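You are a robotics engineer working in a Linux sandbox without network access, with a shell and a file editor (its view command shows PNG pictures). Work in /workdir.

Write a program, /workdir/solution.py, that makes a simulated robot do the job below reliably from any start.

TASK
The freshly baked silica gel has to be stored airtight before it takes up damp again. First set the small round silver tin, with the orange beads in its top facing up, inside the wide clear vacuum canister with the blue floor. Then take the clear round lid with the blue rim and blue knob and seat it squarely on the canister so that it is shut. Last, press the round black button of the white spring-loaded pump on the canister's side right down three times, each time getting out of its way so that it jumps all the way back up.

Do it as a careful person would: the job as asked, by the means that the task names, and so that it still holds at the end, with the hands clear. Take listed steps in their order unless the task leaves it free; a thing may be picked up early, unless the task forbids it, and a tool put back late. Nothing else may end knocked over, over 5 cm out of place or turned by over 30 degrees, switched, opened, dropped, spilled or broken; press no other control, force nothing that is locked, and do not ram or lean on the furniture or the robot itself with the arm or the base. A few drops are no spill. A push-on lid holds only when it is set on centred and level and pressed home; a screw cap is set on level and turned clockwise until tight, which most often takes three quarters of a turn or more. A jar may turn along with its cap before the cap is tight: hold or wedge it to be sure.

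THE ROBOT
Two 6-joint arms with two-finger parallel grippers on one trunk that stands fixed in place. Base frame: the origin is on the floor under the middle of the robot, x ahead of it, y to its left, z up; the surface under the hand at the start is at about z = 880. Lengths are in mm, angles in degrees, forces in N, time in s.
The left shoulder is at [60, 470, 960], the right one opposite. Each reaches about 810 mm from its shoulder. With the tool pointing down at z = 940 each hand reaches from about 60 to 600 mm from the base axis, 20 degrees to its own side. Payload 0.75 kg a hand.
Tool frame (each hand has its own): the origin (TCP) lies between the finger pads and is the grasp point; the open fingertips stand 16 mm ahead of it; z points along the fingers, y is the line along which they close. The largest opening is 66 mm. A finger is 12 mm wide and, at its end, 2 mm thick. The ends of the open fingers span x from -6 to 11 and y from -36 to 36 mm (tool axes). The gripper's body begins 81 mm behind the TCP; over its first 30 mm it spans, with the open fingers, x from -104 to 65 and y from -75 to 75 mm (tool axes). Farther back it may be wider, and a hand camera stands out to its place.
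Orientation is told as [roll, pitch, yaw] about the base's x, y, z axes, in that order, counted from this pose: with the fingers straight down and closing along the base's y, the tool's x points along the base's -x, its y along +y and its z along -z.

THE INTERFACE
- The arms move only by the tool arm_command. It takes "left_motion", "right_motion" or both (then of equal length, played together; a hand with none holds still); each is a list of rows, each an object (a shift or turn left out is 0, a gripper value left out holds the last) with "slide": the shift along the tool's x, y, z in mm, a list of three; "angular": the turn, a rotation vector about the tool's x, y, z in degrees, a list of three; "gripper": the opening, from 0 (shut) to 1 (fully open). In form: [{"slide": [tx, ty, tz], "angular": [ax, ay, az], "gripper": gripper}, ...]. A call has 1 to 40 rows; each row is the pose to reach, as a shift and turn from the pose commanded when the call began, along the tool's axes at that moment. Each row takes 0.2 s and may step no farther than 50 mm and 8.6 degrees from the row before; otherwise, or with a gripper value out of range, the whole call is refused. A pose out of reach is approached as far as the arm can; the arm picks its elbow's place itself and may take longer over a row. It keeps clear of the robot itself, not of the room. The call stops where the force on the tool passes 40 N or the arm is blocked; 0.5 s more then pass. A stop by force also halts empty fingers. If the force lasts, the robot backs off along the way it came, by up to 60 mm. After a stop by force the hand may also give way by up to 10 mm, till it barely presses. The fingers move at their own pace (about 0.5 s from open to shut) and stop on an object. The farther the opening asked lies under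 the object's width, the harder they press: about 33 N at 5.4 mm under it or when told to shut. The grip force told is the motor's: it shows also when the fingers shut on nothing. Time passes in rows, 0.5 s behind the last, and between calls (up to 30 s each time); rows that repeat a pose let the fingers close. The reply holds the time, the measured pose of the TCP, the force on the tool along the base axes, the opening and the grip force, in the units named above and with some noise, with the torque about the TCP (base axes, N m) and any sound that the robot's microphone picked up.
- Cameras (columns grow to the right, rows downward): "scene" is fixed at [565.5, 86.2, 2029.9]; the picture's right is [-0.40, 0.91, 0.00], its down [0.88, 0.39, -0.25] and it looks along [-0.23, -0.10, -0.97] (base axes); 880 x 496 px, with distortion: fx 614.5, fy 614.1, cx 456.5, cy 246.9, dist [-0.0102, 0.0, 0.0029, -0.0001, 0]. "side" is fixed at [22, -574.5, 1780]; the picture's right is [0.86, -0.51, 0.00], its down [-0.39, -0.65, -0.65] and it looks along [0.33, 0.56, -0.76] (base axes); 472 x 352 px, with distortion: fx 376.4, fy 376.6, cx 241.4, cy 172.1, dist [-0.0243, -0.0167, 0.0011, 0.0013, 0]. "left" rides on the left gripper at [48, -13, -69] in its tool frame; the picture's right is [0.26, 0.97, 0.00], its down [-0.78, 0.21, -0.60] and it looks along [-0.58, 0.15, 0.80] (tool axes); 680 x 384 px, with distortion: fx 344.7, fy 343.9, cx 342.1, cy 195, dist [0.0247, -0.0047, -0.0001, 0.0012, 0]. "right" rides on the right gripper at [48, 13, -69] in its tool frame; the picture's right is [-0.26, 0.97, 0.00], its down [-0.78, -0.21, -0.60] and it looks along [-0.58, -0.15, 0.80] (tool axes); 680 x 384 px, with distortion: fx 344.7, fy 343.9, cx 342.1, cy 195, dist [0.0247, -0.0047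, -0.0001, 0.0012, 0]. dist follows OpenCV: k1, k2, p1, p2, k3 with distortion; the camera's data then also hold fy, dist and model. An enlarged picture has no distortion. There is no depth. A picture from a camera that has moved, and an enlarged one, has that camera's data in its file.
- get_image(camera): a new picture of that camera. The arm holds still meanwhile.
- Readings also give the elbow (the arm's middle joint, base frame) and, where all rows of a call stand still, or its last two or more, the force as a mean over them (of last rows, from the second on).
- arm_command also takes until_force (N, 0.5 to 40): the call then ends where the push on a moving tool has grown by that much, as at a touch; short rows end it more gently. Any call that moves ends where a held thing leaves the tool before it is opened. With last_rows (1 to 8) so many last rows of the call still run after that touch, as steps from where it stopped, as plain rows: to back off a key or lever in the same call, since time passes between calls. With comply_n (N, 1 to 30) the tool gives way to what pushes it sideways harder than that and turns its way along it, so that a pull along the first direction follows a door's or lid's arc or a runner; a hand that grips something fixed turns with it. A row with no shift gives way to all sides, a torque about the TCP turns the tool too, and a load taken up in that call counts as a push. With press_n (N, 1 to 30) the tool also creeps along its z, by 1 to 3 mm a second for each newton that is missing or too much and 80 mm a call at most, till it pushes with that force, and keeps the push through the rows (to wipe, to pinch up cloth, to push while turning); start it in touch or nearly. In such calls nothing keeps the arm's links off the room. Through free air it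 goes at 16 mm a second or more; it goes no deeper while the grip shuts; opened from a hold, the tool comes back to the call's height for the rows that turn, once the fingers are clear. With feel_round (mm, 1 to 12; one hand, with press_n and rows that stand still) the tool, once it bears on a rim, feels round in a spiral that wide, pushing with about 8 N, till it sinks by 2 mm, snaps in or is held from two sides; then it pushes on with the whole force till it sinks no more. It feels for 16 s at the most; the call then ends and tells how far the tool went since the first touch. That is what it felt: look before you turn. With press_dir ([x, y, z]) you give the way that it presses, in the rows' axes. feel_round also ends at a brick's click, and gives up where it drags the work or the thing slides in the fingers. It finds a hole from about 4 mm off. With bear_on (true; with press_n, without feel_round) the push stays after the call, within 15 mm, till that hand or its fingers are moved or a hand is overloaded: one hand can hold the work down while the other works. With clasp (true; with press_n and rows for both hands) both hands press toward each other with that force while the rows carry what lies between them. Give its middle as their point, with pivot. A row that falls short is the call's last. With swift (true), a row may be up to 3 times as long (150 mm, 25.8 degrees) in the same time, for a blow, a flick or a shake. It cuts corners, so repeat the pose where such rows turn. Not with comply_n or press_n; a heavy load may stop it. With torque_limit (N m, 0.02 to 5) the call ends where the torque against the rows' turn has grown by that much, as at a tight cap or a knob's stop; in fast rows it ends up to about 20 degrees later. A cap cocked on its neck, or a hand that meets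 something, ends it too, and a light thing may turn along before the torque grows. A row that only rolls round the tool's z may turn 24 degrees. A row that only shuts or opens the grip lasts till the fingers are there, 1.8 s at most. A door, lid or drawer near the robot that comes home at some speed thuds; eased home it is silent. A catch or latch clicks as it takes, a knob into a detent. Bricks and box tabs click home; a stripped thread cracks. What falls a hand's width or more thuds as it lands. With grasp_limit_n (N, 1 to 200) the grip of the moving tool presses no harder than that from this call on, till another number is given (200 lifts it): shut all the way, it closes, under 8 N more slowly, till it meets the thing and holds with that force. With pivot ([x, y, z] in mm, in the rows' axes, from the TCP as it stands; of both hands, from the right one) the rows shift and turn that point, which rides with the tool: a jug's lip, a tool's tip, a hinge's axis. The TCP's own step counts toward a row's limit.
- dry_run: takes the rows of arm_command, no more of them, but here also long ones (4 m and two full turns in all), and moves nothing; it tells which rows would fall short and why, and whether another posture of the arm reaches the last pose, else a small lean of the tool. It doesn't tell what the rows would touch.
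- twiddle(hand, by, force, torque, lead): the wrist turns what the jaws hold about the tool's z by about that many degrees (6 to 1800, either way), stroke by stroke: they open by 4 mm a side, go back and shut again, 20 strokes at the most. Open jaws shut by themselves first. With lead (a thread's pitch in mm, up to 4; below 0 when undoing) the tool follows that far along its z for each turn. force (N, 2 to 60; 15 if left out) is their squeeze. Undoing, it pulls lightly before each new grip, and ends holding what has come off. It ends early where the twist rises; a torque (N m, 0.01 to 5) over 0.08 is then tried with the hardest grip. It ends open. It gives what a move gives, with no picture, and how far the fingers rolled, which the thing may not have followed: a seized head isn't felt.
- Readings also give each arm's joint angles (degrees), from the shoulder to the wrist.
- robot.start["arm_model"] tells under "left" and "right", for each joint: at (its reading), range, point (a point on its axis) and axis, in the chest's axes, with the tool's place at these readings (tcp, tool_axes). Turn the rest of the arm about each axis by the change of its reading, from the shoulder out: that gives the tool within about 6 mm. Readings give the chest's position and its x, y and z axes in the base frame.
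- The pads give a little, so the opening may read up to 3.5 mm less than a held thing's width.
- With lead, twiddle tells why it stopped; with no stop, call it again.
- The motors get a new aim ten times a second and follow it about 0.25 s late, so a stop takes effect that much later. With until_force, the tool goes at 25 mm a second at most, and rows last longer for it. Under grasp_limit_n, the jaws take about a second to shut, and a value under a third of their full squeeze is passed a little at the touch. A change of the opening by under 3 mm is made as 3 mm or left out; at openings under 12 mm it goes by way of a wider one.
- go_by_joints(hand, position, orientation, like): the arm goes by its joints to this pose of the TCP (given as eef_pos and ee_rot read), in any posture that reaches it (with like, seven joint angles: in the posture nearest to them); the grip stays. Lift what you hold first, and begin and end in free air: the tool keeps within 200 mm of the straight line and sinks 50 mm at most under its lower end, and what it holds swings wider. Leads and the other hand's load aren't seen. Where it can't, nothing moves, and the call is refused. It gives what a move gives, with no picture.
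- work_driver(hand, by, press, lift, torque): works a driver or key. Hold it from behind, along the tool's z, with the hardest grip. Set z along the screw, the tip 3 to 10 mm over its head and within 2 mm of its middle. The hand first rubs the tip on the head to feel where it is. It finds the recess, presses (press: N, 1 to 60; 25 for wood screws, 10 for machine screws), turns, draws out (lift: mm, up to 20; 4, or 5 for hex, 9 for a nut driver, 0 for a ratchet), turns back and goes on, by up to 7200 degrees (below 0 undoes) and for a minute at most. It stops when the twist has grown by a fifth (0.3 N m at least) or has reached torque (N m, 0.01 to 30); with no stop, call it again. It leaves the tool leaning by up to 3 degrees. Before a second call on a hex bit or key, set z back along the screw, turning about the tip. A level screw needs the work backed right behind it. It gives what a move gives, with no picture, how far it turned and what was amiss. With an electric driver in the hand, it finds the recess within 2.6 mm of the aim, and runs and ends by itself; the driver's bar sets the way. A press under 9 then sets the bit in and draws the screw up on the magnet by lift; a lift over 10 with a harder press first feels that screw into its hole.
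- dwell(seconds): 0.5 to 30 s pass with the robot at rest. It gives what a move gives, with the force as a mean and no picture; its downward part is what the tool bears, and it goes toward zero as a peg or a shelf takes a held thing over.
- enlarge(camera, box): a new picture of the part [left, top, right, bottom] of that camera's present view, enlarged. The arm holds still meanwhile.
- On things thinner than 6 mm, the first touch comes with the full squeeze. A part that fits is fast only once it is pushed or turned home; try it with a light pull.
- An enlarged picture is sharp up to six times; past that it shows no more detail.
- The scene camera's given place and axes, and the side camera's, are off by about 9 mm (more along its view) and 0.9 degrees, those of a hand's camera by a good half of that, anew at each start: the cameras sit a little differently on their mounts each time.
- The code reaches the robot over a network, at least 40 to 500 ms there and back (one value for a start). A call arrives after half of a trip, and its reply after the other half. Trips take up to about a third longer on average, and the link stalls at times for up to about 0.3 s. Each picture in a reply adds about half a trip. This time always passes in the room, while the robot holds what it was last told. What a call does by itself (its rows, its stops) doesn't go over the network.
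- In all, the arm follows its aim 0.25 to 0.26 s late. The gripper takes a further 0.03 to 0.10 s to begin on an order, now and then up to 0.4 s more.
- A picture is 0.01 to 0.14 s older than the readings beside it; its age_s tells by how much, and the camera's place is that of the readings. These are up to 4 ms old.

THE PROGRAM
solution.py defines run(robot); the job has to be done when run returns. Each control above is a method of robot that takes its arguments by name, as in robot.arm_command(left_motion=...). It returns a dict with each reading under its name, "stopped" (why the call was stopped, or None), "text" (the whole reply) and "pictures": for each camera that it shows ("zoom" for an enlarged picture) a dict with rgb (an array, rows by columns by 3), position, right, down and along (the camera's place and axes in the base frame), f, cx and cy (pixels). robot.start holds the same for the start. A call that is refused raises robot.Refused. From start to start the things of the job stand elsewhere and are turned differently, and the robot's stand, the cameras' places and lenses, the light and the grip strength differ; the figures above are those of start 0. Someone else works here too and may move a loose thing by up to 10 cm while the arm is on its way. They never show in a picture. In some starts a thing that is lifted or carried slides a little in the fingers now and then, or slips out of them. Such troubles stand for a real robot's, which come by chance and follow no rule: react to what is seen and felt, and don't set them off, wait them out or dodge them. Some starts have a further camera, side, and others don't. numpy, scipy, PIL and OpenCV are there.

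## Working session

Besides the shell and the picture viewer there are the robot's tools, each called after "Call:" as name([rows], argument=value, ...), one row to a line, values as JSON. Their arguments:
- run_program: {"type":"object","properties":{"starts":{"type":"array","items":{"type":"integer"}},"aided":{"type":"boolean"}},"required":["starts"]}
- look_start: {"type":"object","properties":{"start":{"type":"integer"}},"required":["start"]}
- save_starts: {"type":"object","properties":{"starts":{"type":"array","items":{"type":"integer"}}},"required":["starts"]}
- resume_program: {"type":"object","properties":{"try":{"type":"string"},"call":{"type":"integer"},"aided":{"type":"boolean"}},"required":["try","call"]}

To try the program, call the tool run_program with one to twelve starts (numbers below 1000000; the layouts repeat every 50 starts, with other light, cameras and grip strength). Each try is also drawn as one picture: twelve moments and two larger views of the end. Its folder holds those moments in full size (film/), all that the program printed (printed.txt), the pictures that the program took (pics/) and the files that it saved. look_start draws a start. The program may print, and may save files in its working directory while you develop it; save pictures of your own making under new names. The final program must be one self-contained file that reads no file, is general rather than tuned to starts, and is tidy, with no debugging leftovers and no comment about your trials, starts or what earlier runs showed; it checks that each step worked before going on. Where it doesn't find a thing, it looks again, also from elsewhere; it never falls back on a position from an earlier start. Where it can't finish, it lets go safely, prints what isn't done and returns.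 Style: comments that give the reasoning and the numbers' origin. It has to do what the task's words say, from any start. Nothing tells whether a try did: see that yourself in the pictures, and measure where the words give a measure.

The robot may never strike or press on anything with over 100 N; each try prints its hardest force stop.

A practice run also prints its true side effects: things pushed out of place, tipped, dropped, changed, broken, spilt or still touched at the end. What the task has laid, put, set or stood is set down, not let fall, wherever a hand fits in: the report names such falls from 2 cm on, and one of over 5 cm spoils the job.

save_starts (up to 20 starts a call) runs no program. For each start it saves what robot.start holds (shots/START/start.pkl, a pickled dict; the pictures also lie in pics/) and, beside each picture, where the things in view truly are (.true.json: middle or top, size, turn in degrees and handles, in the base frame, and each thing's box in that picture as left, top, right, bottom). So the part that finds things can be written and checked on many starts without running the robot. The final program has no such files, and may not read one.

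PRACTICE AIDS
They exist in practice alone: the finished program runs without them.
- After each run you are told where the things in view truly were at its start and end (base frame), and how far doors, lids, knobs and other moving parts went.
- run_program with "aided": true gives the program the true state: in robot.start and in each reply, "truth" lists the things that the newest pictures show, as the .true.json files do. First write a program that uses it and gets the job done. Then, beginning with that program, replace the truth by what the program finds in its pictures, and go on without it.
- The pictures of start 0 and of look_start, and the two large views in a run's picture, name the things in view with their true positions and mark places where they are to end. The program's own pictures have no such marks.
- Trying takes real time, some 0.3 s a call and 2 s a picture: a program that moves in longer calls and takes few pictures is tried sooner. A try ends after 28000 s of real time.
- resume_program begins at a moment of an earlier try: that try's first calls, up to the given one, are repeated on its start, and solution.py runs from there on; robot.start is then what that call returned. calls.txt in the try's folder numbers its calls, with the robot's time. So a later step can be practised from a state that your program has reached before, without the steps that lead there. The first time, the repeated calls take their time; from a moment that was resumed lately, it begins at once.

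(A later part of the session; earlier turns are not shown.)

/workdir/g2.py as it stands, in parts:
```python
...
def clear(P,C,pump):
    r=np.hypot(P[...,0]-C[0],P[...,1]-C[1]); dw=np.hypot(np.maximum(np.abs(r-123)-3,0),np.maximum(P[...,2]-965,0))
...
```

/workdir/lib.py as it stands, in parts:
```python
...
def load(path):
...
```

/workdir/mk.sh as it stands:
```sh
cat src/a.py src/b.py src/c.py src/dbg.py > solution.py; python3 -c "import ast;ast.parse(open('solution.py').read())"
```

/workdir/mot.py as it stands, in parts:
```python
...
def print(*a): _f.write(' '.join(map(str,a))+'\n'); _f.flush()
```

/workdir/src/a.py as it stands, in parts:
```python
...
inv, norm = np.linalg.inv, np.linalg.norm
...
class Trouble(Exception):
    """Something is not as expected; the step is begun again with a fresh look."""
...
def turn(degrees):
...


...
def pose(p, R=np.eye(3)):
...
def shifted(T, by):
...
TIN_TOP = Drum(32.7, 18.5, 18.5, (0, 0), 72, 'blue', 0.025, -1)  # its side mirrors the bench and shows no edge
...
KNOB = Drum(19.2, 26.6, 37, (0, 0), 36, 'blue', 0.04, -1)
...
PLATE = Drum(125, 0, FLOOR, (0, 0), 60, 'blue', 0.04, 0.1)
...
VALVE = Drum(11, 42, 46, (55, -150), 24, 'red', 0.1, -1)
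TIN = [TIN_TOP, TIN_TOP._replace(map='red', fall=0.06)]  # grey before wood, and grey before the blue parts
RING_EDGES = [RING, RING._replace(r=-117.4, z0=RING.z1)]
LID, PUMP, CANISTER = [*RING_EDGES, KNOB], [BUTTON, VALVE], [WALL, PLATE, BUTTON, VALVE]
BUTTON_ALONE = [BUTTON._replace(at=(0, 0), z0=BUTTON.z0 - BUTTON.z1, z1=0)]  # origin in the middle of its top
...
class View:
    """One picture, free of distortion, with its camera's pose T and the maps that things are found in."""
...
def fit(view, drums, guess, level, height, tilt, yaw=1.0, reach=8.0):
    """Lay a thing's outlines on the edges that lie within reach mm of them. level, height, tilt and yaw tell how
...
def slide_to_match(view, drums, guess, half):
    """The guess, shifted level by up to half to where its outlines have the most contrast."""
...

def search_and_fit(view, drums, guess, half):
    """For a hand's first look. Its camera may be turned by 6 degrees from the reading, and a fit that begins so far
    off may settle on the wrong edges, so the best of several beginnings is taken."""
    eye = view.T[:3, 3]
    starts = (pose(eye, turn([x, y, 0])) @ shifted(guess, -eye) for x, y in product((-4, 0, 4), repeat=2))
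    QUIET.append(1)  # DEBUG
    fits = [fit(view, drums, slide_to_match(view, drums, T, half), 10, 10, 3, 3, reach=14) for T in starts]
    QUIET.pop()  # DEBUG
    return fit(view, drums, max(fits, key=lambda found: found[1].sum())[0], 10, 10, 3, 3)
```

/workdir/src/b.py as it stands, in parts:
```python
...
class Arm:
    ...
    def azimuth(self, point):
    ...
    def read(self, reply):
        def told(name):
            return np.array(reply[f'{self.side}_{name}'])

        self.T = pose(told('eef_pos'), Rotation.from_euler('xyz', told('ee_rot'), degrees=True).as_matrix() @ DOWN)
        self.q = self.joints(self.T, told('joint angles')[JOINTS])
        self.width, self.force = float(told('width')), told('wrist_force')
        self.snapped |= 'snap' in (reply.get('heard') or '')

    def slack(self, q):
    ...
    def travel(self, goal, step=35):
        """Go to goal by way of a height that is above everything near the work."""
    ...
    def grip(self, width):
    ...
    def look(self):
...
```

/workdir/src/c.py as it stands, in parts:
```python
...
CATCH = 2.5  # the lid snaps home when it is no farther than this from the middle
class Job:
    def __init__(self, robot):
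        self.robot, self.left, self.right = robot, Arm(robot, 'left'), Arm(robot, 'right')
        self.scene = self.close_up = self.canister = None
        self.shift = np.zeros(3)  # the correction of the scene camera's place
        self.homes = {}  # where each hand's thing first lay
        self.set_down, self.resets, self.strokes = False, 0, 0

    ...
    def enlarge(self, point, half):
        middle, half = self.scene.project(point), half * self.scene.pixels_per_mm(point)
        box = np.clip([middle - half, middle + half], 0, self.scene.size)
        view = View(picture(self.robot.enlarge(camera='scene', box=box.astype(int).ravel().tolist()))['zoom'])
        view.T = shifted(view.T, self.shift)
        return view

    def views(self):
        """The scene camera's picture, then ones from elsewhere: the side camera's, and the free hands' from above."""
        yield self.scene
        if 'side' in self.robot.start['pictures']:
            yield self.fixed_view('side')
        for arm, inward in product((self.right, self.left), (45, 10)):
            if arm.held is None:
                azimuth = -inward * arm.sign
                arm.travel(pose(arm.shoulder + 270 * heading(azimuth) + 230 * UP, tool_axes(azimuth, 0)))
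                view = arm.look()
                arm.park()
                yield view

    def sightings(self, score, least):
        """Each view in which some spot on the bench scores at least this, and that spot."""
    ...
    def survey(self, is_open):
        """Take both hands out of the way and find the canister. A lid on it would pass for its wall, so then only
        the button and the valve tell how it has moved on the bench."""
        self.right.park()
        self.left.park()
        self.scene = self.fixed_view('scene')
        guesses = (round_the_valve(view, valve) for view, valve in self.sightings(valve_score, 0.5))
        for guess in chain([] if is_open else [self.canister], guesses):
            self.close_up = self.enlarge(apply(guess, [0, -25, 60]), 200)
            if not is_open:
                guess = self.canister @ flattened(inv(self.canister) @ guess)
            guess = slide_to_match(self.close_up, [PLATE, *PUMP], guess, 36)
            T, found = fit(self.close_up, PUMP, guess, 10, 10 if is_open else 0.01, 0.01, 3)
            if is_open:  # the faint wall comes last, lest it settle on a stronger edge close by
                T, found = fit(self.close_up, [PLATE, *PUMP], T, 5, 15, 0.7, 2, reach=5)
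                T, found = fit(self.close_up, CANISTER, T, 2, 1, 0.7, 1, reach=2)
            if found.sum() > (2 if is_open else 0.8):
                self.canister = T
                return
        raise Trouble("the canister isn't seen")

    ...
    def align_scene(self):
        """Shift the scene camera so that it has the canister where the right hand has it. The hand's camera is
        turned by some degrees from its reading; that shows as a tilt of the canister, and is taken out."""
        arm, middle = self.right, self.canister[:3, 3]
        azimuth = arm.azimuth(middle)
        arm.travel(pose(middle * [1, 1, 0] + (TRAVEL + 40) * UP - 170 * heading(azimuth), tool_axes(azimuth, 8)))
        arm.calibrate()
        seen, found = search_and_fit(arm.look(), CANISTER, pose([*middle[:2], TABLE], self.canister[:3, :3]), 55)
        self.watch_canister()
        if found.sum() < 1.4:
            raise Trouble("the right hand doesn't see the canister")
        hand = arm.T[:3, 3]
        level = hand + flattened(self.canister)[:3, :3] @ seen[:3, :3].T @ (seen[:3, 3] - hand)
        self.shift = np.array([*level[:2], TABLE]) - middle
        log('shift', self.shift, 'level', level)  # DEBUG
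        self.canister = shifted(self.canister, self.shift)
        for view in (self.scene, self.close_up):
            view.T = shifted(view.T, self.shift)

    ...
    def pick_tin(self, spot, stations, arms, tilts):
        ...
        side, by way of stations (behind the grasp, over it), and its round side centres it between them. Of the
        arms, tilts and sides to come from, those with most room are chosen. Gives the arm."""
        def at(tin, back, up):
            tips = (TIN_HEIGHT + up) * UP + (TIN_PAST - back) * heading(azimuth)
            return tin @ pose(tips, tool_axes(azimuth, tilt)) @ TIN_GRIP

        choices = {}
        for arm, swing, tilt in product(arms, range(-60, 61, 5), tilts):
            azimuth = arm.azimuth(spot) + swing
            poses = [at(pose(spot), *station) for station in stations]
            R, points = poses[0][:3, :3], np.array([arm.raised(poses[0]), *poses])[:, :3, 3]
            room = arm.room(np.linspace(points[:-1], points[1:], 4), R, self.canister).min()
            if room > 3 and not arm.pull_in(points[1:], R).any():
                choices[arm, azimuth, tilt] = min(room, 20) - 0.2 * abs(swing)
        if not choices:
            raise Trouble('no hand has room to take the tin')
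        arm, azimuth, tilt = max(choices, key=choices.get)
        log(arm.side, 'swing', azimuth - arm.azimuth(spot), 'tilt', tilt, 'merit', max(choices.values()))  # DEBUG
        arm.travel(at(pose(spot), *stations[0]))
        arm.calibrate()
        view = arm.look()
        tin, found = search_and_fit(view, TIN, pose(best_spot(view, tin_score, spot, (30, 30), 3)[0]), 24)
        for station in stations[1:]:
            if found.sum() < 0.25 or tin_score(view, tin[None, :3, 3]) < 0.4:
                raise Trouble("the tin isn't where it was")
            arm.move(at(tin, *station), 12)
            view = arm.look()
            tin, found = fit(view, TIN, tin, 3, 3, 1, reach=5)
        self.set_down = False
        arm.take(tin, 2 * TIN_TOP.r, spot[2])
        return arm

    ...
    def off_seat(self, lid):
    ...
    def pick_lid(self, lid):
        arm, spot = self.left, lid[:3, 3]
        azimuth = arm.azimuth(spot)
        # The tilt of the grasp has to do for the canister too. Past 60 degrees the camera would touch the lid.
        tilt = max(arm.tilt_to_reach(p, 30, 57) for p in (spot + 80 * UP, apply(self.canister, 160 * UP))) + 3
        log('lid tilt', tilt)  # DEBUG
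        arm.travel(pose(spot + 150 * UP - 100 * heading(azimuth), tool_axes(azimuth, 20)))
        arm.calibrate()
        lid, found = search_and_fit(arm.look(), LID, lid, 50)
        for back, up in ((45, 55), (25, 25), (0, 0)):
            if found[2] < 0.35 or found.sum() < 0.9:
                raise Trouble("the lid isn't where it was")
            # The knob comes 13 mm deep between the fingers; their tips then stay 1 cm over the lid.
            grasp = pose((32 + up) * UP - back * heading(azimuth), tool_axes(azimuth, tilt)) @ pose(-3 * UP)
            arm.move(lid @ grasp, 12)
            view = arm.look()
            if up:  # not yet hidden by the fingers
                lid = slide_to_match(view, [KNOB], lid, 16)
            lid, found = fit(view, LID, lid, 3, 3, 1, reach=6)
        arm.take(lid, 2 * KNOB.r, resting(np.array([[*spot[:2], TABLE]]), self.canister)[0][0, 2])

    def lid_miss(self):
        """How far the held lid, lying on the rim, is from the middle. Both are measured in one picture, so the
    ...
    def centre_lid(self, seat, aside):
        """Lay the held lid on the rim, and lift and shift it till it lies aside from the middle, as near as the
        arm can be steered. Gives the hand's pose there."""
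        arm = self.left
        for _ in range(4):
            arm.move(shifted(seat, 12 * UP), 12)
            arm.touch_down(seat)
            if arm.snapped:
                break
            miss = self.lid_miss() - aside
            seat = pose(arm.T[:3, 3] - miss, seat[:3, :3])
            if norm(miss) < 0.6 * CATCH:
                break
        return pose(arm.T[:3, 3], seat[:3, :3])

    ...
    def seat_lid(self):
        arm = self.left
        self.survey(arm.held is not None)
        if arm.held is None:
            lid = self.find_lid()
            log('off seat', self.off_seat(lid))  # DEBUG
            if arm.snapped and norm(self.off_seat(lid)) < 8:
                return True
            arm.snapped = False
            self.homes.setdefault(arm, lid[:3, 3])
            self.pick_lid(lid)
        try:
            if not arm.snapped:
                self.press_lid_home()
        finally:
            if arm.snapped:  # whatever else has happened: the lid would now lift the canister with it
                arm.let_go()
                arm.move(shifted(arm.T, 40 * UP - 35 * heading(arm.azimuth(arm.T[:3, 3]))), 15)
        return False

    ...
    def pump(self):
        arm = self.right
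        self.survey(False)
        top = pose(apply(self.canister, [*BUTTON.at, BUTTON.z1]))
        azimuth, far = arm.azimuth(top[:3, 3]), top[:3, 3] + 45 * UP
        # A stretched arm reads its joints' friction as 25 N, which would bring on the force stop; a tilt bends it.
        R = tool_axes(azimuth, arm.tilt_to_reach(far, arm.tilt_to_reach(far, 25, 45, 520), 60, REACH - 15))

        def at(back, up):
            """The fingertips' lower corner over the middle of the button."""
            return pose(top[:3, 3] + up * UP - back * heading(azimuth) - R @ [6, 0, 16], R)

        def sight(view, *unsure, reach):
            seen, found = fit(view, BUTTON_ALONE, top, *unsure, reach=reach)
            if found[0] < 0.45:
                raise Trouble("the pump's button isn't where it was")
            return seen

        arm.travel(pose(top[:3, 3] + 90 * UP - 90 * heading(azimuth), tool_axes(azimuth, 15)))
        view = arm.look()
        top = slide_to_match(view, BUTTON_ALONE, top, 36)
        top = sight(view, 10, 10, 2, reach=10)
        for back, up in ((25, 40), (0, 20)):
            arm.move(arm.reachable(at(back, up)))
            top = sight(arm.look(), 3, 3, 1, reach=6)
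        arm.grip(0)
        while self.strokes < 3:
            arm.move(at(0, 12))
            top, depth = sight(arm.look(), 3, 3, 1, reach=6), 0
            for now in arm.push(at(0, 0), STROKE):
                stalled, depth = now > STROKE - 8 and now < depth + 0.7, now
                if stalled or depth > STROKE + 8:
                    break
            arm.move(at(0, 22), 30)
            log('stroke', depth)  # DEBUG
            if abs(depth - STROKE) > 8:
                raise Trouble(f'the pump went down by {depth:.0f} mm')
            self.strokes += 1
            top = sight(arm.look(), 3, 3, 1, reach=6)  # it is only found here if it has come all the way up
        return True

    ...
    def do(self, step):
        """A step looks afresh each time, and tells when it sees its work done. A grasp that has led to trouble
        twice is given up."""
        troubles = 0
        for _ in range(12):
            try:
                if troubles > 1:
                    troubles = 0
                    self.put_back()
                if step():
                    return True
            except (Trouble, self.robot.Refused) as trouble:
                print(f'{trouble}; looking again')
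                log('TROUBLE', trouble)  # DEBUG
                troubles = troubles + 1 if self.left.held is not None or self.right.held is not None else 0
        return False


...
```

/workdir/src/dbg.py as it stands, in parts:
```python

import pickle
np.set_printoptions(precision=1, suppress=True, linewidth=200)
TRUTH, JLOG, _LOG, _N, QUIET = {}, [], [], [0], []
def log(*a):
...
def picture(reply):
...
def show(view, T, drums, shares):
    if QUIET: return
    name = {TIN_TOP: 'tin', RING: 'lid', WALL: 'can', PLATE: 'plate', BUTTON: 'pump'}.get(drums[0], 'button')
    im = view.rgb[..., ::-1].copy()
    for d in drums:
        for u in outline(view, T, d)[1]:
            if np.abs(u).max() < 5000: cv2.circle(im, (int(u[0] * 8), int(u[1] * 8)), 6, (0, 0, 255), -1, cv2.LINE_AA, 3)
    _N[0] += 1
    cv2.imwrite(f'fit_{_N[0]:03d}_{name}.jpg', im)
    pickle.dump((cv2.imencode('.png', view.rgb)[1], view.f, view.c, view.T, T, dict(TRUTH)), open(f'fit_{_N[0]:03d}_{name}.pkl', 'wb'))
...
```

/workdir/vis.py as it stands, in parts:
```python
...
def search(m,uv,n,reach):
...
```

```bash
cd /workdir && python3 - <<'EOF'
p='src/a.py'; s=open(p).read()
def rep(a,b):
    global s
    assert s.count(a)==1,(s.count(a),a)
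    s=s.replace(a,b)
a=s.index("def search_and_fit(")
s=s[:a]+'''def best_of(fits):
    QUIET.append(1)  # DEBUG
    fits = list(fits)  # DEBUG
    QUIET.pop()  # DEBUG
    show(*SHOWN[id(max(fits, key=lambda found: found[1].sum())[0])])  # DEBUG
    return max(fits, key=lambda found: found[1].sum())


def search_and_fit(view, drums, guess, half):
    """For a hand's first look. Its camera may be turned by 6 degrees from the reading, and a fit that begins so far
    off may settle on the wrong edges, so the best of several beginnings is taken."""
    eye = view.T[:3, 3]
    starts = (pose(eye, turn([x, y, 0])) @ shifted(guess, -eye) for x, y in product((-4, 0, 4), repeat=2))
    best, _ = best_of(fit(view, drums, slide_to_match(view, drums, T, half), 10, 10, 3, 3, reach=14) for T in starts)
    return fit(view, drums, best, 10, 10, 3, 3)


def follow(view, drums, guess):
    """For a hand's further looks. The reading's error changes with each move, at times by 1 cm, so the fit also
    begins where the last of the drums matches best."""
    return best_of(fit(view, drums, T, 3, 3, 1, reach=5) for T in (guess, slide_to_match(view, drums[-1:], guess, 16)))


def fit_open_canister(view, guess):
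    """The rim and the foot of the clear wall show as several faint circles close together. Only at the right
    distance do all outlines fit at once, so distances 3 % to either side of the guess are tried."""
    sight = guess[:3, 3] - view.T[:3, 3]
    starts = (fit(view, PUMP, shifted(guess, k * sight), 10, 0.01, 0.01, 3)[0] for k in np.linspace(-0.03, 0.03, 9))
    return best_of(fit(view, CANISTER, T, 3, 4, 0.7, 1, reach=3) for T in starts)
'''
rep("""TIN = [TIN_TOP, TIN_TOP._replace(map='red', fall=0.06)]  # grey before wood, and grey before the blue parts""",
"""TIN = [TIN_TOP, TIN_TOP._replace(map='red', fall=0.06)]  # grey before wood, and grey before the blue parts""")
rep('''def follow(view, drums, guess):
    """For a hand's further looks. The reading's error changes with each move, at times by 1 cm, so the fit also
    begins where the last of the drums matches best."""
    return best_of(fit(view, drums, T, 3, 3, 1, reach=5) for T in (guess, slide_to_match(view, drums[-1:], guess, 16)))
''','''def follow(view, drums, guess):
    """For a hand's further looks. The reading's error changes with each move, at times by 1 cm, so the fit also
    begins where the outlines match best nearby; the lid's ring is left out of that, being mostly out of sight."""
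    slid = slide_to_match(view, [drum for drum in drums if drum not in RING_EDGES], guess, 16)
    return best_of(fit(view, drums, T, 3, 3, 1, reach=5) for T in (guess, slid))
''')
open(p,'w').write(s)
p='src/dbg.py'; s=open(p).read()
rep("    if QUIET: return\n","    if QUIET:\n        SHOWN[id(T)] = (view, T, drums, shares); return\n    SHOWN.clear()\n")
rep("import pickle\n","import pickle\nSHOWN = {}\n")
open(p,'w').write(s)
EOF
cat > t20.py <<'EOF'
from lib import *
import re
D={'tin':TIN,'lid':LID,'button':BUTTON_ALONE}
rows=[]
for d in sorted(glob.glob('runs/028_start*')+glob.glob('runs/025_start*')+glob.glob('runs/027_start*')):
    if '028_start24' in d: continue
    fs=sorted(glob.glob(d+'/fit_*.pkl')); prev=None
    for f in fs[:60]:
        name=f.split('_')[-1][:-4]
        v,T,tr=load(f)
        hand=v.T[2,3]<1600
        if hand and prev and prev[0]==name and name in D:
            a,fa=fit(v,D[name],prev[1],3,3,1,reach=5); b,fb=follow(v,D[name],prev[1])
            dd=norm(a[:3,3]-b[:3,3])
            if dd>1 or fb.sum()<0.6: print(f[5:],'plain',fa,'follow',fb,'diff',(b-a)[:3,3].round(1),'step',(b-prev[1])[:3,3].round(1),flush=True)
        prev=(name,T) if hand else None
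EOF
time python3 t20.py | cut -c1-170
```

```text
025_start10/fit_011_tin.pkl plain [0. 0.] follow [0. 0.] diff [0. 0. 0.] step [0. 0. 0.]
025_start11/fit_010_tin.pkl plain [0.6 0. ] follow [0.6 0. ] diff [0. 0. 0.] step [ 2.6  0.4 -0.5]
025_start11/fit_011_tin.pkl plain [0. 0.] follow [0. 0.] diff [0. 0. 0.] step [0. 0. 0.]
025_start13/fit_011_tin.pkl plain [0. 0.] follow [0. 0.] diff [0. 0. 0.] step [0. 0. 0.]
025_start14/fit_011_tin.pkl plain [0. 0.] follow [0. 0.] diff [0. 0. 0.] step [0. 0. 0.]
025_start14/fit_018_lid.pkl plain [0.23 0.31 0.06] follow [0.23 0.31 0.78] diff [-4.4 -3.7  3.2] step [ -3.  -14.7   0.7]
025_start14/fit_022_lid.pkl plain [0.23 0.31 0.06] follow [0.22 0.32 0.83] diff [-4.  -4.1  3.8] step [ -3.6 -15.1   1.3]
025_start14/fit_026_lid.pkl plain [0.2  0.31 0.06] follow [0.23 0.31 0.75] diff [-4.1 -4.2  3.8] step [ -2.9 -15.3   1.3]
025_start14/fit_030_lid.pkl plain [0.22 0.3  0.06] follow [0.21 0.29 0.69] diff [-4.6 -3.8  3.4] step [ -2.9 -14.7   1. ]
025_start14/fit_034_lid.pkl plain [0.23 0.31 0.06] follow [0.23 0.32 0.81] diff [-4.2 -3.9  3.8] step [ -3.6 -15.3   1.3]
025_start14/fit_038_lid.pkl plain [0.2  0.32 0.06] follow [0.23 0.32 0.69] diff [-4.4 -3.6  3.1] step [ -2.8 -15.1   1.4]
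025_start14/fit_042_lid.pkl plain [0.23 0.3  0.03] follow [0.22 0.3  0.75] diff [-4.  -3.5  3.1] step [ -2.9 -15.1   1.3]
025_start14/fit_046_lid.pkl plain [0.22 0.31 0.06] follow [0.22 0.31 0.69] diff [-4.9 -3.8  3.5] step [ -3.4 -15.    1.4]
025_start14/fit_050_lid.pkl plain [0.23 0.31 0.03] follow [0.23 0.29 0.83] diff [-4.8 -4.   3.8] step [ -3.5 -15.3   1. ]
025_start15/fit_011_tin.pkl plain [0. 0.] follow [0. 0.] diff [0. 0. 0.] step [0. 0. 0.]
025_start16/fit_006_tin.pkl plain [0. 0.] follow [0.  0.1] diff [17.6 14.3  3.7] step [17.6 14.3  3.7]
025_start16/fit_016_tin.pkl plain [0. 0.] follow [0. 0.] diff [0. 0. 0.] step [0. 0. 0.]
025_start16/fit_025_lid.pkl plain [0.08 0.13 0.53] follow [0.12 0.11 0.67] diff [ 4.1 -0.6 -0.9] step [ 2.4 -1.1 -0.5]
025_start18/fit_011_tin.pkl plain [0. 0.] follow [0. 0.] diff [0. 0. 0.] step [0. 0. 0.]
025_start18/fit_012_tin.pkl plain [0.01 0.49] follow [0.04 0.47] diff [ 1.1  0.1 -1.8] step [ 2.2  0.5 -2. ]
025_start3/fit_007_tin.pkl plain [0. 0.] follow [0. 0.] diff [0. 0. 0.] step [0. 0. 0.]
025_start3/fit_043_lid.pkl plain [0.04 0.12 0.19] follow [0.04 0.12 0.58] diff [-0.8  2.4 -1.9] step [ 0.1  1.2 -0.8]
025_start4/fit_006_tin.pkl plain [0. 0.] follow [0.   0.04] diff [-11.5 -13.7   0.7] step [-11.5 -13.7   0.7]
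025_start4/fit_016_tin.pkl plain [0. 0.] follow [0. 0.] diff [0. 0. 0.] step [0. 0. 0.]
025_start4/fit_039_button.pkl plain [0.58] follow [0.58] diff [0. 0. 0.] step [-0.4  2.6 -0.2]
025_start4/fit_041_button.pkl plain [0.58] follow [0.58] diff [0. 0. 0.] step [-1.1  2.   0.3]
025_start9/fit_011_tin.pkl plain [0. 0.] follow [0. 0.] diff [0. 0. 0.] step [0. 0. 0.]
027_start3/fit_006_tin.pkl plain [0.   0.47] follow [0.   0.47] diff [0. 0. 0.] step [ 0.8  1.6 -0.3]
027_start3/fit_007_tin.pkl plain [0.   0.47] follow [0.   0.47] diff [0. 0. 0.] step [ 0.7  2.2 -0.5]
027_start3/fit_008_tin.pkl plain [0.   0.42] follow [0.   0.42] diff [0. 0. 0.] step [ 0.8  1.2 -1.1]
027_start3/fit_009_tin.pkl plain [0.   0.46] follow [0.   0.47] diff [ 0.1 -0.   0. ] step [ 4.  -3.7 -0.1]
027_start3/fit_014_tin.pkl plain [0.   0.53] follow [0.   0.53] diff [0. 0. 0.] step [0.3 1.8 0.6]
027_start3/fit_015_tin.pkl plain [0.   0.51] follow [0.   0.51] diff [0. 0. 0.] step [ 0.7  2.5 -0.6]
027_start3/fit_016_tin.pkl plain [0.   0.56] follow [0.   0.56] diff [0. 0. 0.] step [ 0.4  1.7 -0.3]
027_start3/fit_017_tin.pkl plain [0.  0.5] follow [0.  0.5] diff [0. 0. 0.] step [ 4.3 -4.  -0.3]
027_start3/fit_018_tin.pkl plain [0.   0.57] follow [0.   0.57] diff [0. 0. 0.] step [ 0.4 -0.4  0.5]
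028_start0/fit_011_tin.pkl plain [0. 0.] follow [0. 0.] diff [0. 0. 0.] step [0. 0. 0.]
028_start1/fit_010_tin.pkl plain [0.18 0.11] follow [0.22 0.11] diff [ 3.3  2.2 -1.6] step [ 6.2  3.4 -0.9]
028_start1/fit_011_tin.pkl plain [0. 0.] follow [0. 0.] diff [0. 0. 0.] step [0. 0. 0.]
028_start14/fit_010_tin.pkl plain [0.6 0. ] follow [0.6 0. ] diff [0. 0. 0.] step [0.9 0.6 0.3]
028_start14/fit_011_tin.pkl plain [0. 0.] follow [0. 0.] diff [0. 0. 0.] step [0. 0. 0.]
028_start14/fit_018_lid.pkl plain [0.23 0.31 0.03] follow [0.22 0.3  0.75] diff [-4.2 -3.8  3.4] step [ -3.2 -15.1   0.7]
028_start14/fit_023_lid.pkl plain [0.23 0.3  0.06] follow [0.23 0.3  0.78] diff [-4.7 -3.9  3.4] step [ -2.8 -15.5   1.3]
028_start14/fit_025_lid.pkl plain [0.06 0.08 0.36] follow [0.06 0.08 0.36] diff [0. 0. 0.] step [-0.2 -1.5 -0.2]
028_start14/fit_029_lid.pkl plain [0.2  0.3  0.06] follow [0.21 0.29 0.72] diff [-4.8 -3.9  3.6] step [ -3.2 -15.6   1. ]
028_start14/fit_031_lid.pkl plain [0.05 0.09 0.42] follow [0.05 0.09 0.42] diff [0. 0. 0.] step [-0.3 -1.7 -0.3]
028_start14/fit_035_lid.pkl plain [0.21 0.31 0.06] follow [0.2  0.3  0.69] diff [-4.5 -3.8  3.4] step [ -3.3 -14.9   1.1]
028_start14/fit_037_lid.pkl plain [0.05 0.08 0.44] follow [0.05 0.08 0.44] diff [0. 0. 0.] step [ 0.  -1.6  0.2]
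028_start21/fit_010_tin.pkl plain [0.47 0.07] follow [0.47 0.07] diff [0. 0. 0.] step [ 1.5 -0.1  1. ]
028_start21/fit_019_tin.pkl plain [0.44 0.08] follow [0.44 0.08] diff [0. 0. 0.] step [0.1 1.1 0.8]
028_start21/fit_020_tin.pkl plain [0. 0.] follow [0. 0.] diff [0. 0. 0.] step [0. 0. 0.]
028_start23/fit_009_tin.pkl plain [0.44 0.14] follow [0.44 0.15] diff [ 0.  0. -0.] step [-0.9  1.4  0.2]
028_start23/fit_011_tin.pkl plain [0. 0.] follow [0. 0.] diff [0. 0. 0.] step [0. 0. 0.]
028_start25/fit_006_tin.pkl plain [0.04 0.08] follow [1. 0.] diff [-3.5  9.1  3.4] step [-3.4  8.4  2.5]
028_start25/fit_011_tin.pkl plain [0.03 0.1 ] follow [1. 0.] diff [-4.5 10.5  2.9] step [-3.7  8.5  1.9]
028_start25/fit_016_tin.pkl plain [0.04 0.11] follow [1. 0.] diff [-3.4  9.4  4.3] step [-2.5  7.8  2.8]
028_start25/fit_021_tin.pkl plain [0.07 0.08] follow [1. 0.] diff [-3.4  7.5  2.7] step [-4.   8.5  2.4]
028_start25/fit_026_tin.pkl plain [0.06 0.1 ] follow [1. 0.] diff [-3.5  9.5  3.4] step [-3.   8.8  3.7]
028_start25/fit_031_tin.pkl plain [0.07 0.08] follow [1. 0.] diff [-3.1  7.3  2.6] step [-3.3  8.1  2.3]
028_start25/fit_036_tin.pkl plain [0.04 0.08] follow [1. 0.] diff [-3.3  9.5  3.3] step [-2.8  8.3  2.3]
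028_start25/fit_041_tin.pkl plain [0.04 0.1 ] follow [1. 0.] diff [-3.6  9.8  3.2] step [-3.3  8.4  2.3]
028_start25/fit_046_tin.pkl plain [0.04 0.08] follow [1. 0.] diff [-3.9  9.3  3.6] step [-3.4  7.6  2.5]
028_start25/fit_051_tin.pkl plain [0.07 0.08] follow [1. 0.] diff [-3.1  7.3  2.8] step [-3.1  7.9  2.4]
028_start25/fit_056_tin.pkl plain [0.04 0.07] follow [1. 0.] diff [-4.2  8.3  3. ] step [-4.   8.1  2.4]
028_start26/fit_008_tin.pkl plain [0.36 0.21] follow [0.36 0.21] diff [0. 0. 0.] step [-1.6 -2.  -0.4]
028_start26/fit_009_tin.pkl plain [0.42 0.18] follow [0.42 0.18] diff [0. 0. 0.] step [-1.2  1.5 -0.7]
028_start26/fit_010_tin.pkl plain [0.18 0.18] follow [0.18 0.18] diff [0. 0. 0.] step [ 2.8  3.3 -0.9]
028_start26/fit_011_tin.pkl plain [0. 0.] follow [0. 0.] diff [0. 0. 0.] step [0. 0. 0.]
028_start26/fit_020_lid.pkl plain [0.16 0.09 0.44] follow [0.17 0.07 0.47] diff [ 9.7 -1.9 -0.5] step [ 7.1 -2.6  0.6]
028_start27/fit_006_tin.pkl plain [0. 0.] follow [0. 0.] diff [0. 0. 0.] step [0. 0. 0.]
028_start27/fit_016_tin.pkl plain [0. 0.] follow [0. 0.] diff [0. 0. 0.] step [0. 0. 0.]
028_start29/fit_011_tin.pkl plain [0. 0.] follow [0. 0.] diff [0. 0. 0.] step [0. 0. 0.]
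028_start31/fit_010_tin.pkl plain [0.44 0.  ] follow [0.46 0.  ] diff [ 0.4  0.1 -0.2] step [ 3.   0.3 -0.4]
028_start31/fit_011_tin.pkl plain [0. 0.] follow [0. 0.] diff [0. 0. 0.] step [0. 0. 0.]
028_start31/fit_019_lid.pkl plain [0.09 0.18 0.75] follow [0.18 0.11 0.75] diff [ 1.1 -0.4 -0.3] step [ 5.5 -0.9  3.9]
028_start31/fit_020_lid.pkl plain [0.   0.09 0.44] follow [0.   0.09 0.44] diff [0. 0. 0.] step [-2.6 -1.5  4.5]
028_start31/fit_026_lid.pkl plain [0.04 0.05 0.47] follow [0.1  0.05 0.53] diff [ 14.  -14.6  -0.1] step [ 16.  -15.1   3.8]
028_start32/fit_011_tin.pkl plain [0. 0.] follow [0. 0.] diff [0. 0. 0.] step [0. 0. 0.]
real	0m23.863s
user	0m23.131s
sys	0m0.715s
```

```bash
cd /workdir && python3 - <<'EOF'
def rep(a,b):
    global s
    assert s.count(a)==1,(s.count(a),a)
    s=s.replace(a,b)
p='src/a.py'; s=open(p).read()
rep("not in RING_EDGES], guess, 16)","not in RING_EDGES], guess, 22)")
rep("at times by 1 cm, so the fit also\n    begins","at times by 15 mm, so the fit\n    also begins")
open(p,'w').write(s)

p='src/b.py'; s=open(p).read()
rep("""        self.snapped |= 'snap' in (reply.get('heard') or '')
""","""        heard = reply.get('heard') or ''  # the lid snaps as it goes home, and pops as it comes off
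        self.snapped = 'pop' not in heard and (self.snapped or 'snap' in heard)
""")
open(p,'w').write(s)

p='src/c.py'; s=open(p).read()
rep("""        view = View(picture(self.robot.enlarge(camera='scene', box=box.astype(int).ravel().tolist()))['zoom'])
""","""        reply = self.robot.enlarge(camera='scene', box=box.astype(int).ravel().tolist())
        self.left.read(reply)  # a lid that is borne on may snap home meanwhile
        view = View(picture(reply)['zoom'])
""")
rep("""            T, found = fit(self.close_up, PUMP, guess, 10, 10 if is_open else 0.01, 0.01, 3)
            if is_open:  # the faint wall comes last, lest it settle on a stronger edge close by
                T, found = fit(self.close_up, [PLATE, *PUMP], T, 5, 15, 0.7, 2, reach=5)
                T, found = fit(self.close_up, CANISTER, T, 2, 1, 0.7, 1, reach=2)
""","""            T, found = (fit_open_canister(self.close_up, guess) if is_open else
                        fit(self.close_up, PUMP, guess, 10, 0.01, 0.01, 3))
""")
rep("""        azimuth = arm.azimuth(middle)
        arm.travel(pose(middle""","""        azimuth = arm.azimuth(middle) + self.swing
        arm.travel(pose(middle""")
rep("min(room, 20) - 0.2 * abs(swing)","min(room, 20) - 0.2 * abs(swing - self.swing)")
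rep("""            tin, found = fit(view, TIN, tin, 3, 3, 1, reach=5)
""","""            tin, found = follow(view, TIN, tin)
""")
rep("""        azimuth = arm.azimuth(spot)
        # The tilt""","""        azimuth = arm.azimuth(spot) + self.swing
        # The tilt""")
rep("found[2] < 0.35 or found.sum() < 0.9","found[2] < 0.35 or found.sum() < 0.6")
rep("""            view = arm.look()
            if up:  # not yet hidden by the fingers
                lid = slide_to_match(view, [KNOB], lid, 16)
            lid, found = fit(view, LID, lid, 3, 3, 1, reach=6)
""","""            # At the grasp the fingers hide too much of the knob for a search.
            lid, found = follow(arm.look(), LID, lid) if up else fit(arm.look(), LID, lid, 3, 3, 1, reach=5)
""")
rep("""            if arm.snapped:
                break
            miss = self.lid_miss() - aside
            seat = pose(arm.T[:3, 3] - miss, seat[:3, :3])
            if norm(miss) < 0.6 * CATCH:
""","""            miss = self.lid_miss() - aside
            seat = pose(arm.T[:3, 3] - miss, seat[:3, :3])
            if arm.snapped or norm(miss) < 0.6 * CATCH:
""")
rep("norm(self.off_seat(lid)) < 8","norm(self.off_seat(lid)[:2]) < 8")
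rep("""        azimuth, far = arm.azimuth(top[:3, 3]), top""","""        azimuth, far = arm.azimuth(top[:3, 3]) + self.swing, top""")
rep("""        def sight(view, *unsure, reach):
            seen, found = fit(view, BUTTON_ALONE, top, *unsure, reach=reach)
            if found[0] < 0.45:
                raise Trouble("the pump's button isn't where it was")
            return seen
""","""        def checked(seen, found):
            if found[0] < 0.45:
                raise Trouble("the pump's button isn't where it was")
            return seen
""")
rep("""        top = slide_to_match(view, BUTTON_ALONE, top, 36)
        top = sight(view, 10, 10, 2, reach=10)
""","""        top = checked(*fit(view, BUTTON_ALONE, slide_to_match(view, BUTTON_ALONE, top, 36), 10, 10, 2, reach=10))
""")
rep("""            top = sight(arm.look(), 3, 3, 1, reach=6)
        arm.grip(0)""","""            top = checked(*follow(arm.look(), BUTTON_ALONE, top))
        arm.grip(0)""")
rep("top, depth = sight(arm.look(), 3, 3, 1, reach=6), 0","top, depth = checked(*follow(arm.look(), BUTTON_ALONE, top)), 0")
rep("""            top = sight(arm.look(), 3, 3, 1, reach=6)  # it is only found here if it has come all the way up
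""","""            top = checked(*fit(arm.look(), BUTTON_ALONE, top, 3, 3, 1, reach=6))  # only found if it is up again
""")
rep("""        self.homes = {}""","""        self.swing = 0  # how far from straight ahead the hands come at things
        self.homes = {}""")
rep("""        twice is given up.\"\"\"
        troubles = 0
        for _ in range(12):
""","""        twice is given up, and what keeps failing is come at from other sides.\"\"\"
        troubles = 0
        for swing in (0, 0, 15, -15) * 3:
            self.swing = swing
""")
open(p,'w').write(s)
EOF
sh mk.sh; grep -n "follow" -A3 src/a.py | tail -6; for d in runs/028_start{0,1,21,26,32}; do grep -E "button" $d/log.txt | cut -c1-75; echo; done
```

```text
286:def follow(view, drums, guess):
287-    """For a hand's further looks. The reading's error changes with each move, at times by 15 mm, so the fit
288-    also begins where the outlines match best nearby; the lid's ring is left out of that, being mostly out of sight."""
289-    slid = slide_to_match(view, [drum for drum in drums if drum not in RING_EDGES], guess, 22)
  fit28 button H [ 438.9  -89.5 1025.9] [ 0.38  0.73 -0.  ] [1.] true [441.
  fit29 button H [ 441.2  -90.9 1026.5] [ 0.5   0.64 -0.  ] [1.] true [441.
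  fit30 button H [ 441.4  -91.7 1026.8] [ 0.73  0.71 -0.  ] [0.92] true [44
  fit31 button H [ 441.8  -91.4 1026.7] [ 0.56  0.86 -0.  ] [0.83] true [44
  fit32 button H [ 441.4  -91.5 1026.7] [ 0.68  0.75 -0.  ] [0.64] true [44
  fit33 button H [ 442.   -91.4 1026.7] [ 0.6  0.9 -0. ] [0.81] true [441.0
  fit34 button H [ 440.9  -91.7 1026.4] [ 0.79  0.77 -0.  ] [0.67] true [44
  fit35 button H [ 441.4  -91.8 1026.8] [ 0.71  1.01 -0.  ] [0.78] true [44
  fit36 button H [ 441.   -91.7 1026.7] [ 0.89  0.85 -0.  ] [0.67] true [44

  fit26 button H [ 441.3 -138.7 1029.1] [ 1.2  0.2 -0. ] [0.97] true [441.0
  fit27 button H [ 440.1 -137.4 1029.3] [1.7 0.3 0. ] [1.] true [441.0, -14
  fit28 button H [ 439.1 -137.9 1028.8] [2.  0.4 0. ] [0.78] true [441.0, -
  fit29 button H [ 439.3 -137.8 1028.5] [2.  0.6 0. ] [0.83] true [441.0, -
  fit30 button H [ 439.6 -136.8 1028.7] [2.2 0.6 0. ] [0.72] true [441.0, -
  fit31 button H [ 440.2 -137.8 1028.7] [2.1 0.9 0. ] [0.67] true [441.0, -
  fit32 button H [ 439.8 -136.8 1028.1] [2.1 0.8 0. ] [0.72] true [441.0, -
  fit33 button H [ 440.  -137.6 1028. ] [2.1 0.9 0. ] [0.78] true [441.0, -
  fit34 button H [ 439.9 -136.9 1028.4] [2.2 0.9 0. ] [0.69] true [441.0, -

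  fit37 button H [ 435.   -91.6 1019.2] [-0.3  2.  -0. ] [1.] true [441.0, 
  fit38 button H [ 440.6  -95.2 1020.4] [-0.3  1.9 -0. ] [1.] true [441.0, 
  fit39 button H [ 441.3  -95.5 1021.7] [-0.3  2.  -0. ] [0.97] true [441.0
  fit40 button H [ 441.7  -95.4 1022.1] [-0.4  1.9  0. ] [0.97] true [441.0
  fit41 button H [ 440.6  -95.1 1021.5] [-0.3  1.7 -0. ] [0.75] true [441.0
  fit42 button H [ 441.9  -95.3 1022. ] [-0.3  1.9  0. ] [0.81] true [441.0
  fit43 button H [ 440.   -95.1 1021.5] [-0.3  1.9 -0. ] [0.72] true [440.0
  fit44 button H [ 441.3  -95.1 1022.1] [-0.3  2.1 -0. ] [0.78] true [440.0
  fit45 button H [ 438.9  -93.5 1021.2] [-0.2  2.  -0. ] [0.72] true [439.0

  fit28 button H [ 488.9 -185.  1030.3] [ 1.4 -0.  -0. ] [0.97] true [491.0
  fit29 button H [ 489.5 -187.6 1030.2] [1.8 0.1 0. ] [0.94] true [491.0, -
  fit30 button H [ 489.8 -188.9 1029.5] [1.8 0.  0. ] [0.89] true [491.0, -
  fit31 button H [ 489.8 -189.2 1029.7] [2.  0.1 0. ] [0.86] true [491.0, -
  fit32 button H [ 491.  -188.5 1029.5] [2.1 0.2 0. ] [0.92] true [492.0, -
  fit33 button H [ 490.9 -189.  1029.6] [2.3 0.2 0. ] [0.81] true [492.0, -
  fit34 button H [ 491.9 -188.1 1029.6] [2.3 0.1 0. ] [0.92] true [493.0, -
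  fit35 button H [ 492.4 -188.7 1029.5] [2.3 0.1 0. ] [0.81] true [493.0, -
  fit36 button H [ 491.7 -187.8 1029.8] [2.3 0.1 0. ] [0.67] true [493.0, -

  fit28 button H [ 341.1  -92.7 1023.3] [0.6 2.2 0. ] [0.94] true [347.0, -
  fit29 button H [ 343.7  -94.4 1023.7] [ 1.   2.9 -0. ] [0.94] true [347.0
  fit30 button H [ 344.7  -94.5 1024.7] [ 1.4  3.6 -0. ] [0.97] true [347.0
  fit31 button H [ 345.7  -95.  1025.2] [ 1.6  3.9 -0. ] [0.83] true [347.0
  fit32 button H [ 346.5  -93.1 1024.3] [ 1.7  4.1 -0. ] [0.94] true [350.0
  fit33 button H [ 348.3  -93.9 1025.1] [ 1.6  4.3 -0. ] [0.78] true [350.0
  fit34 button H [ 347.4  -91.7 1024.5] [ 1.8  4.3 -0. ] [0.97] true [350.0
  fit35 button H [ 348.5  -92.4 1025.8] [ 1.7  4.3 -0. ] [0.78] true [350.0
  fit36 button H [ 347.2  -90.6 1024.9] [ 1.9  4.3 -0. ] [0.72] true [351.0
```

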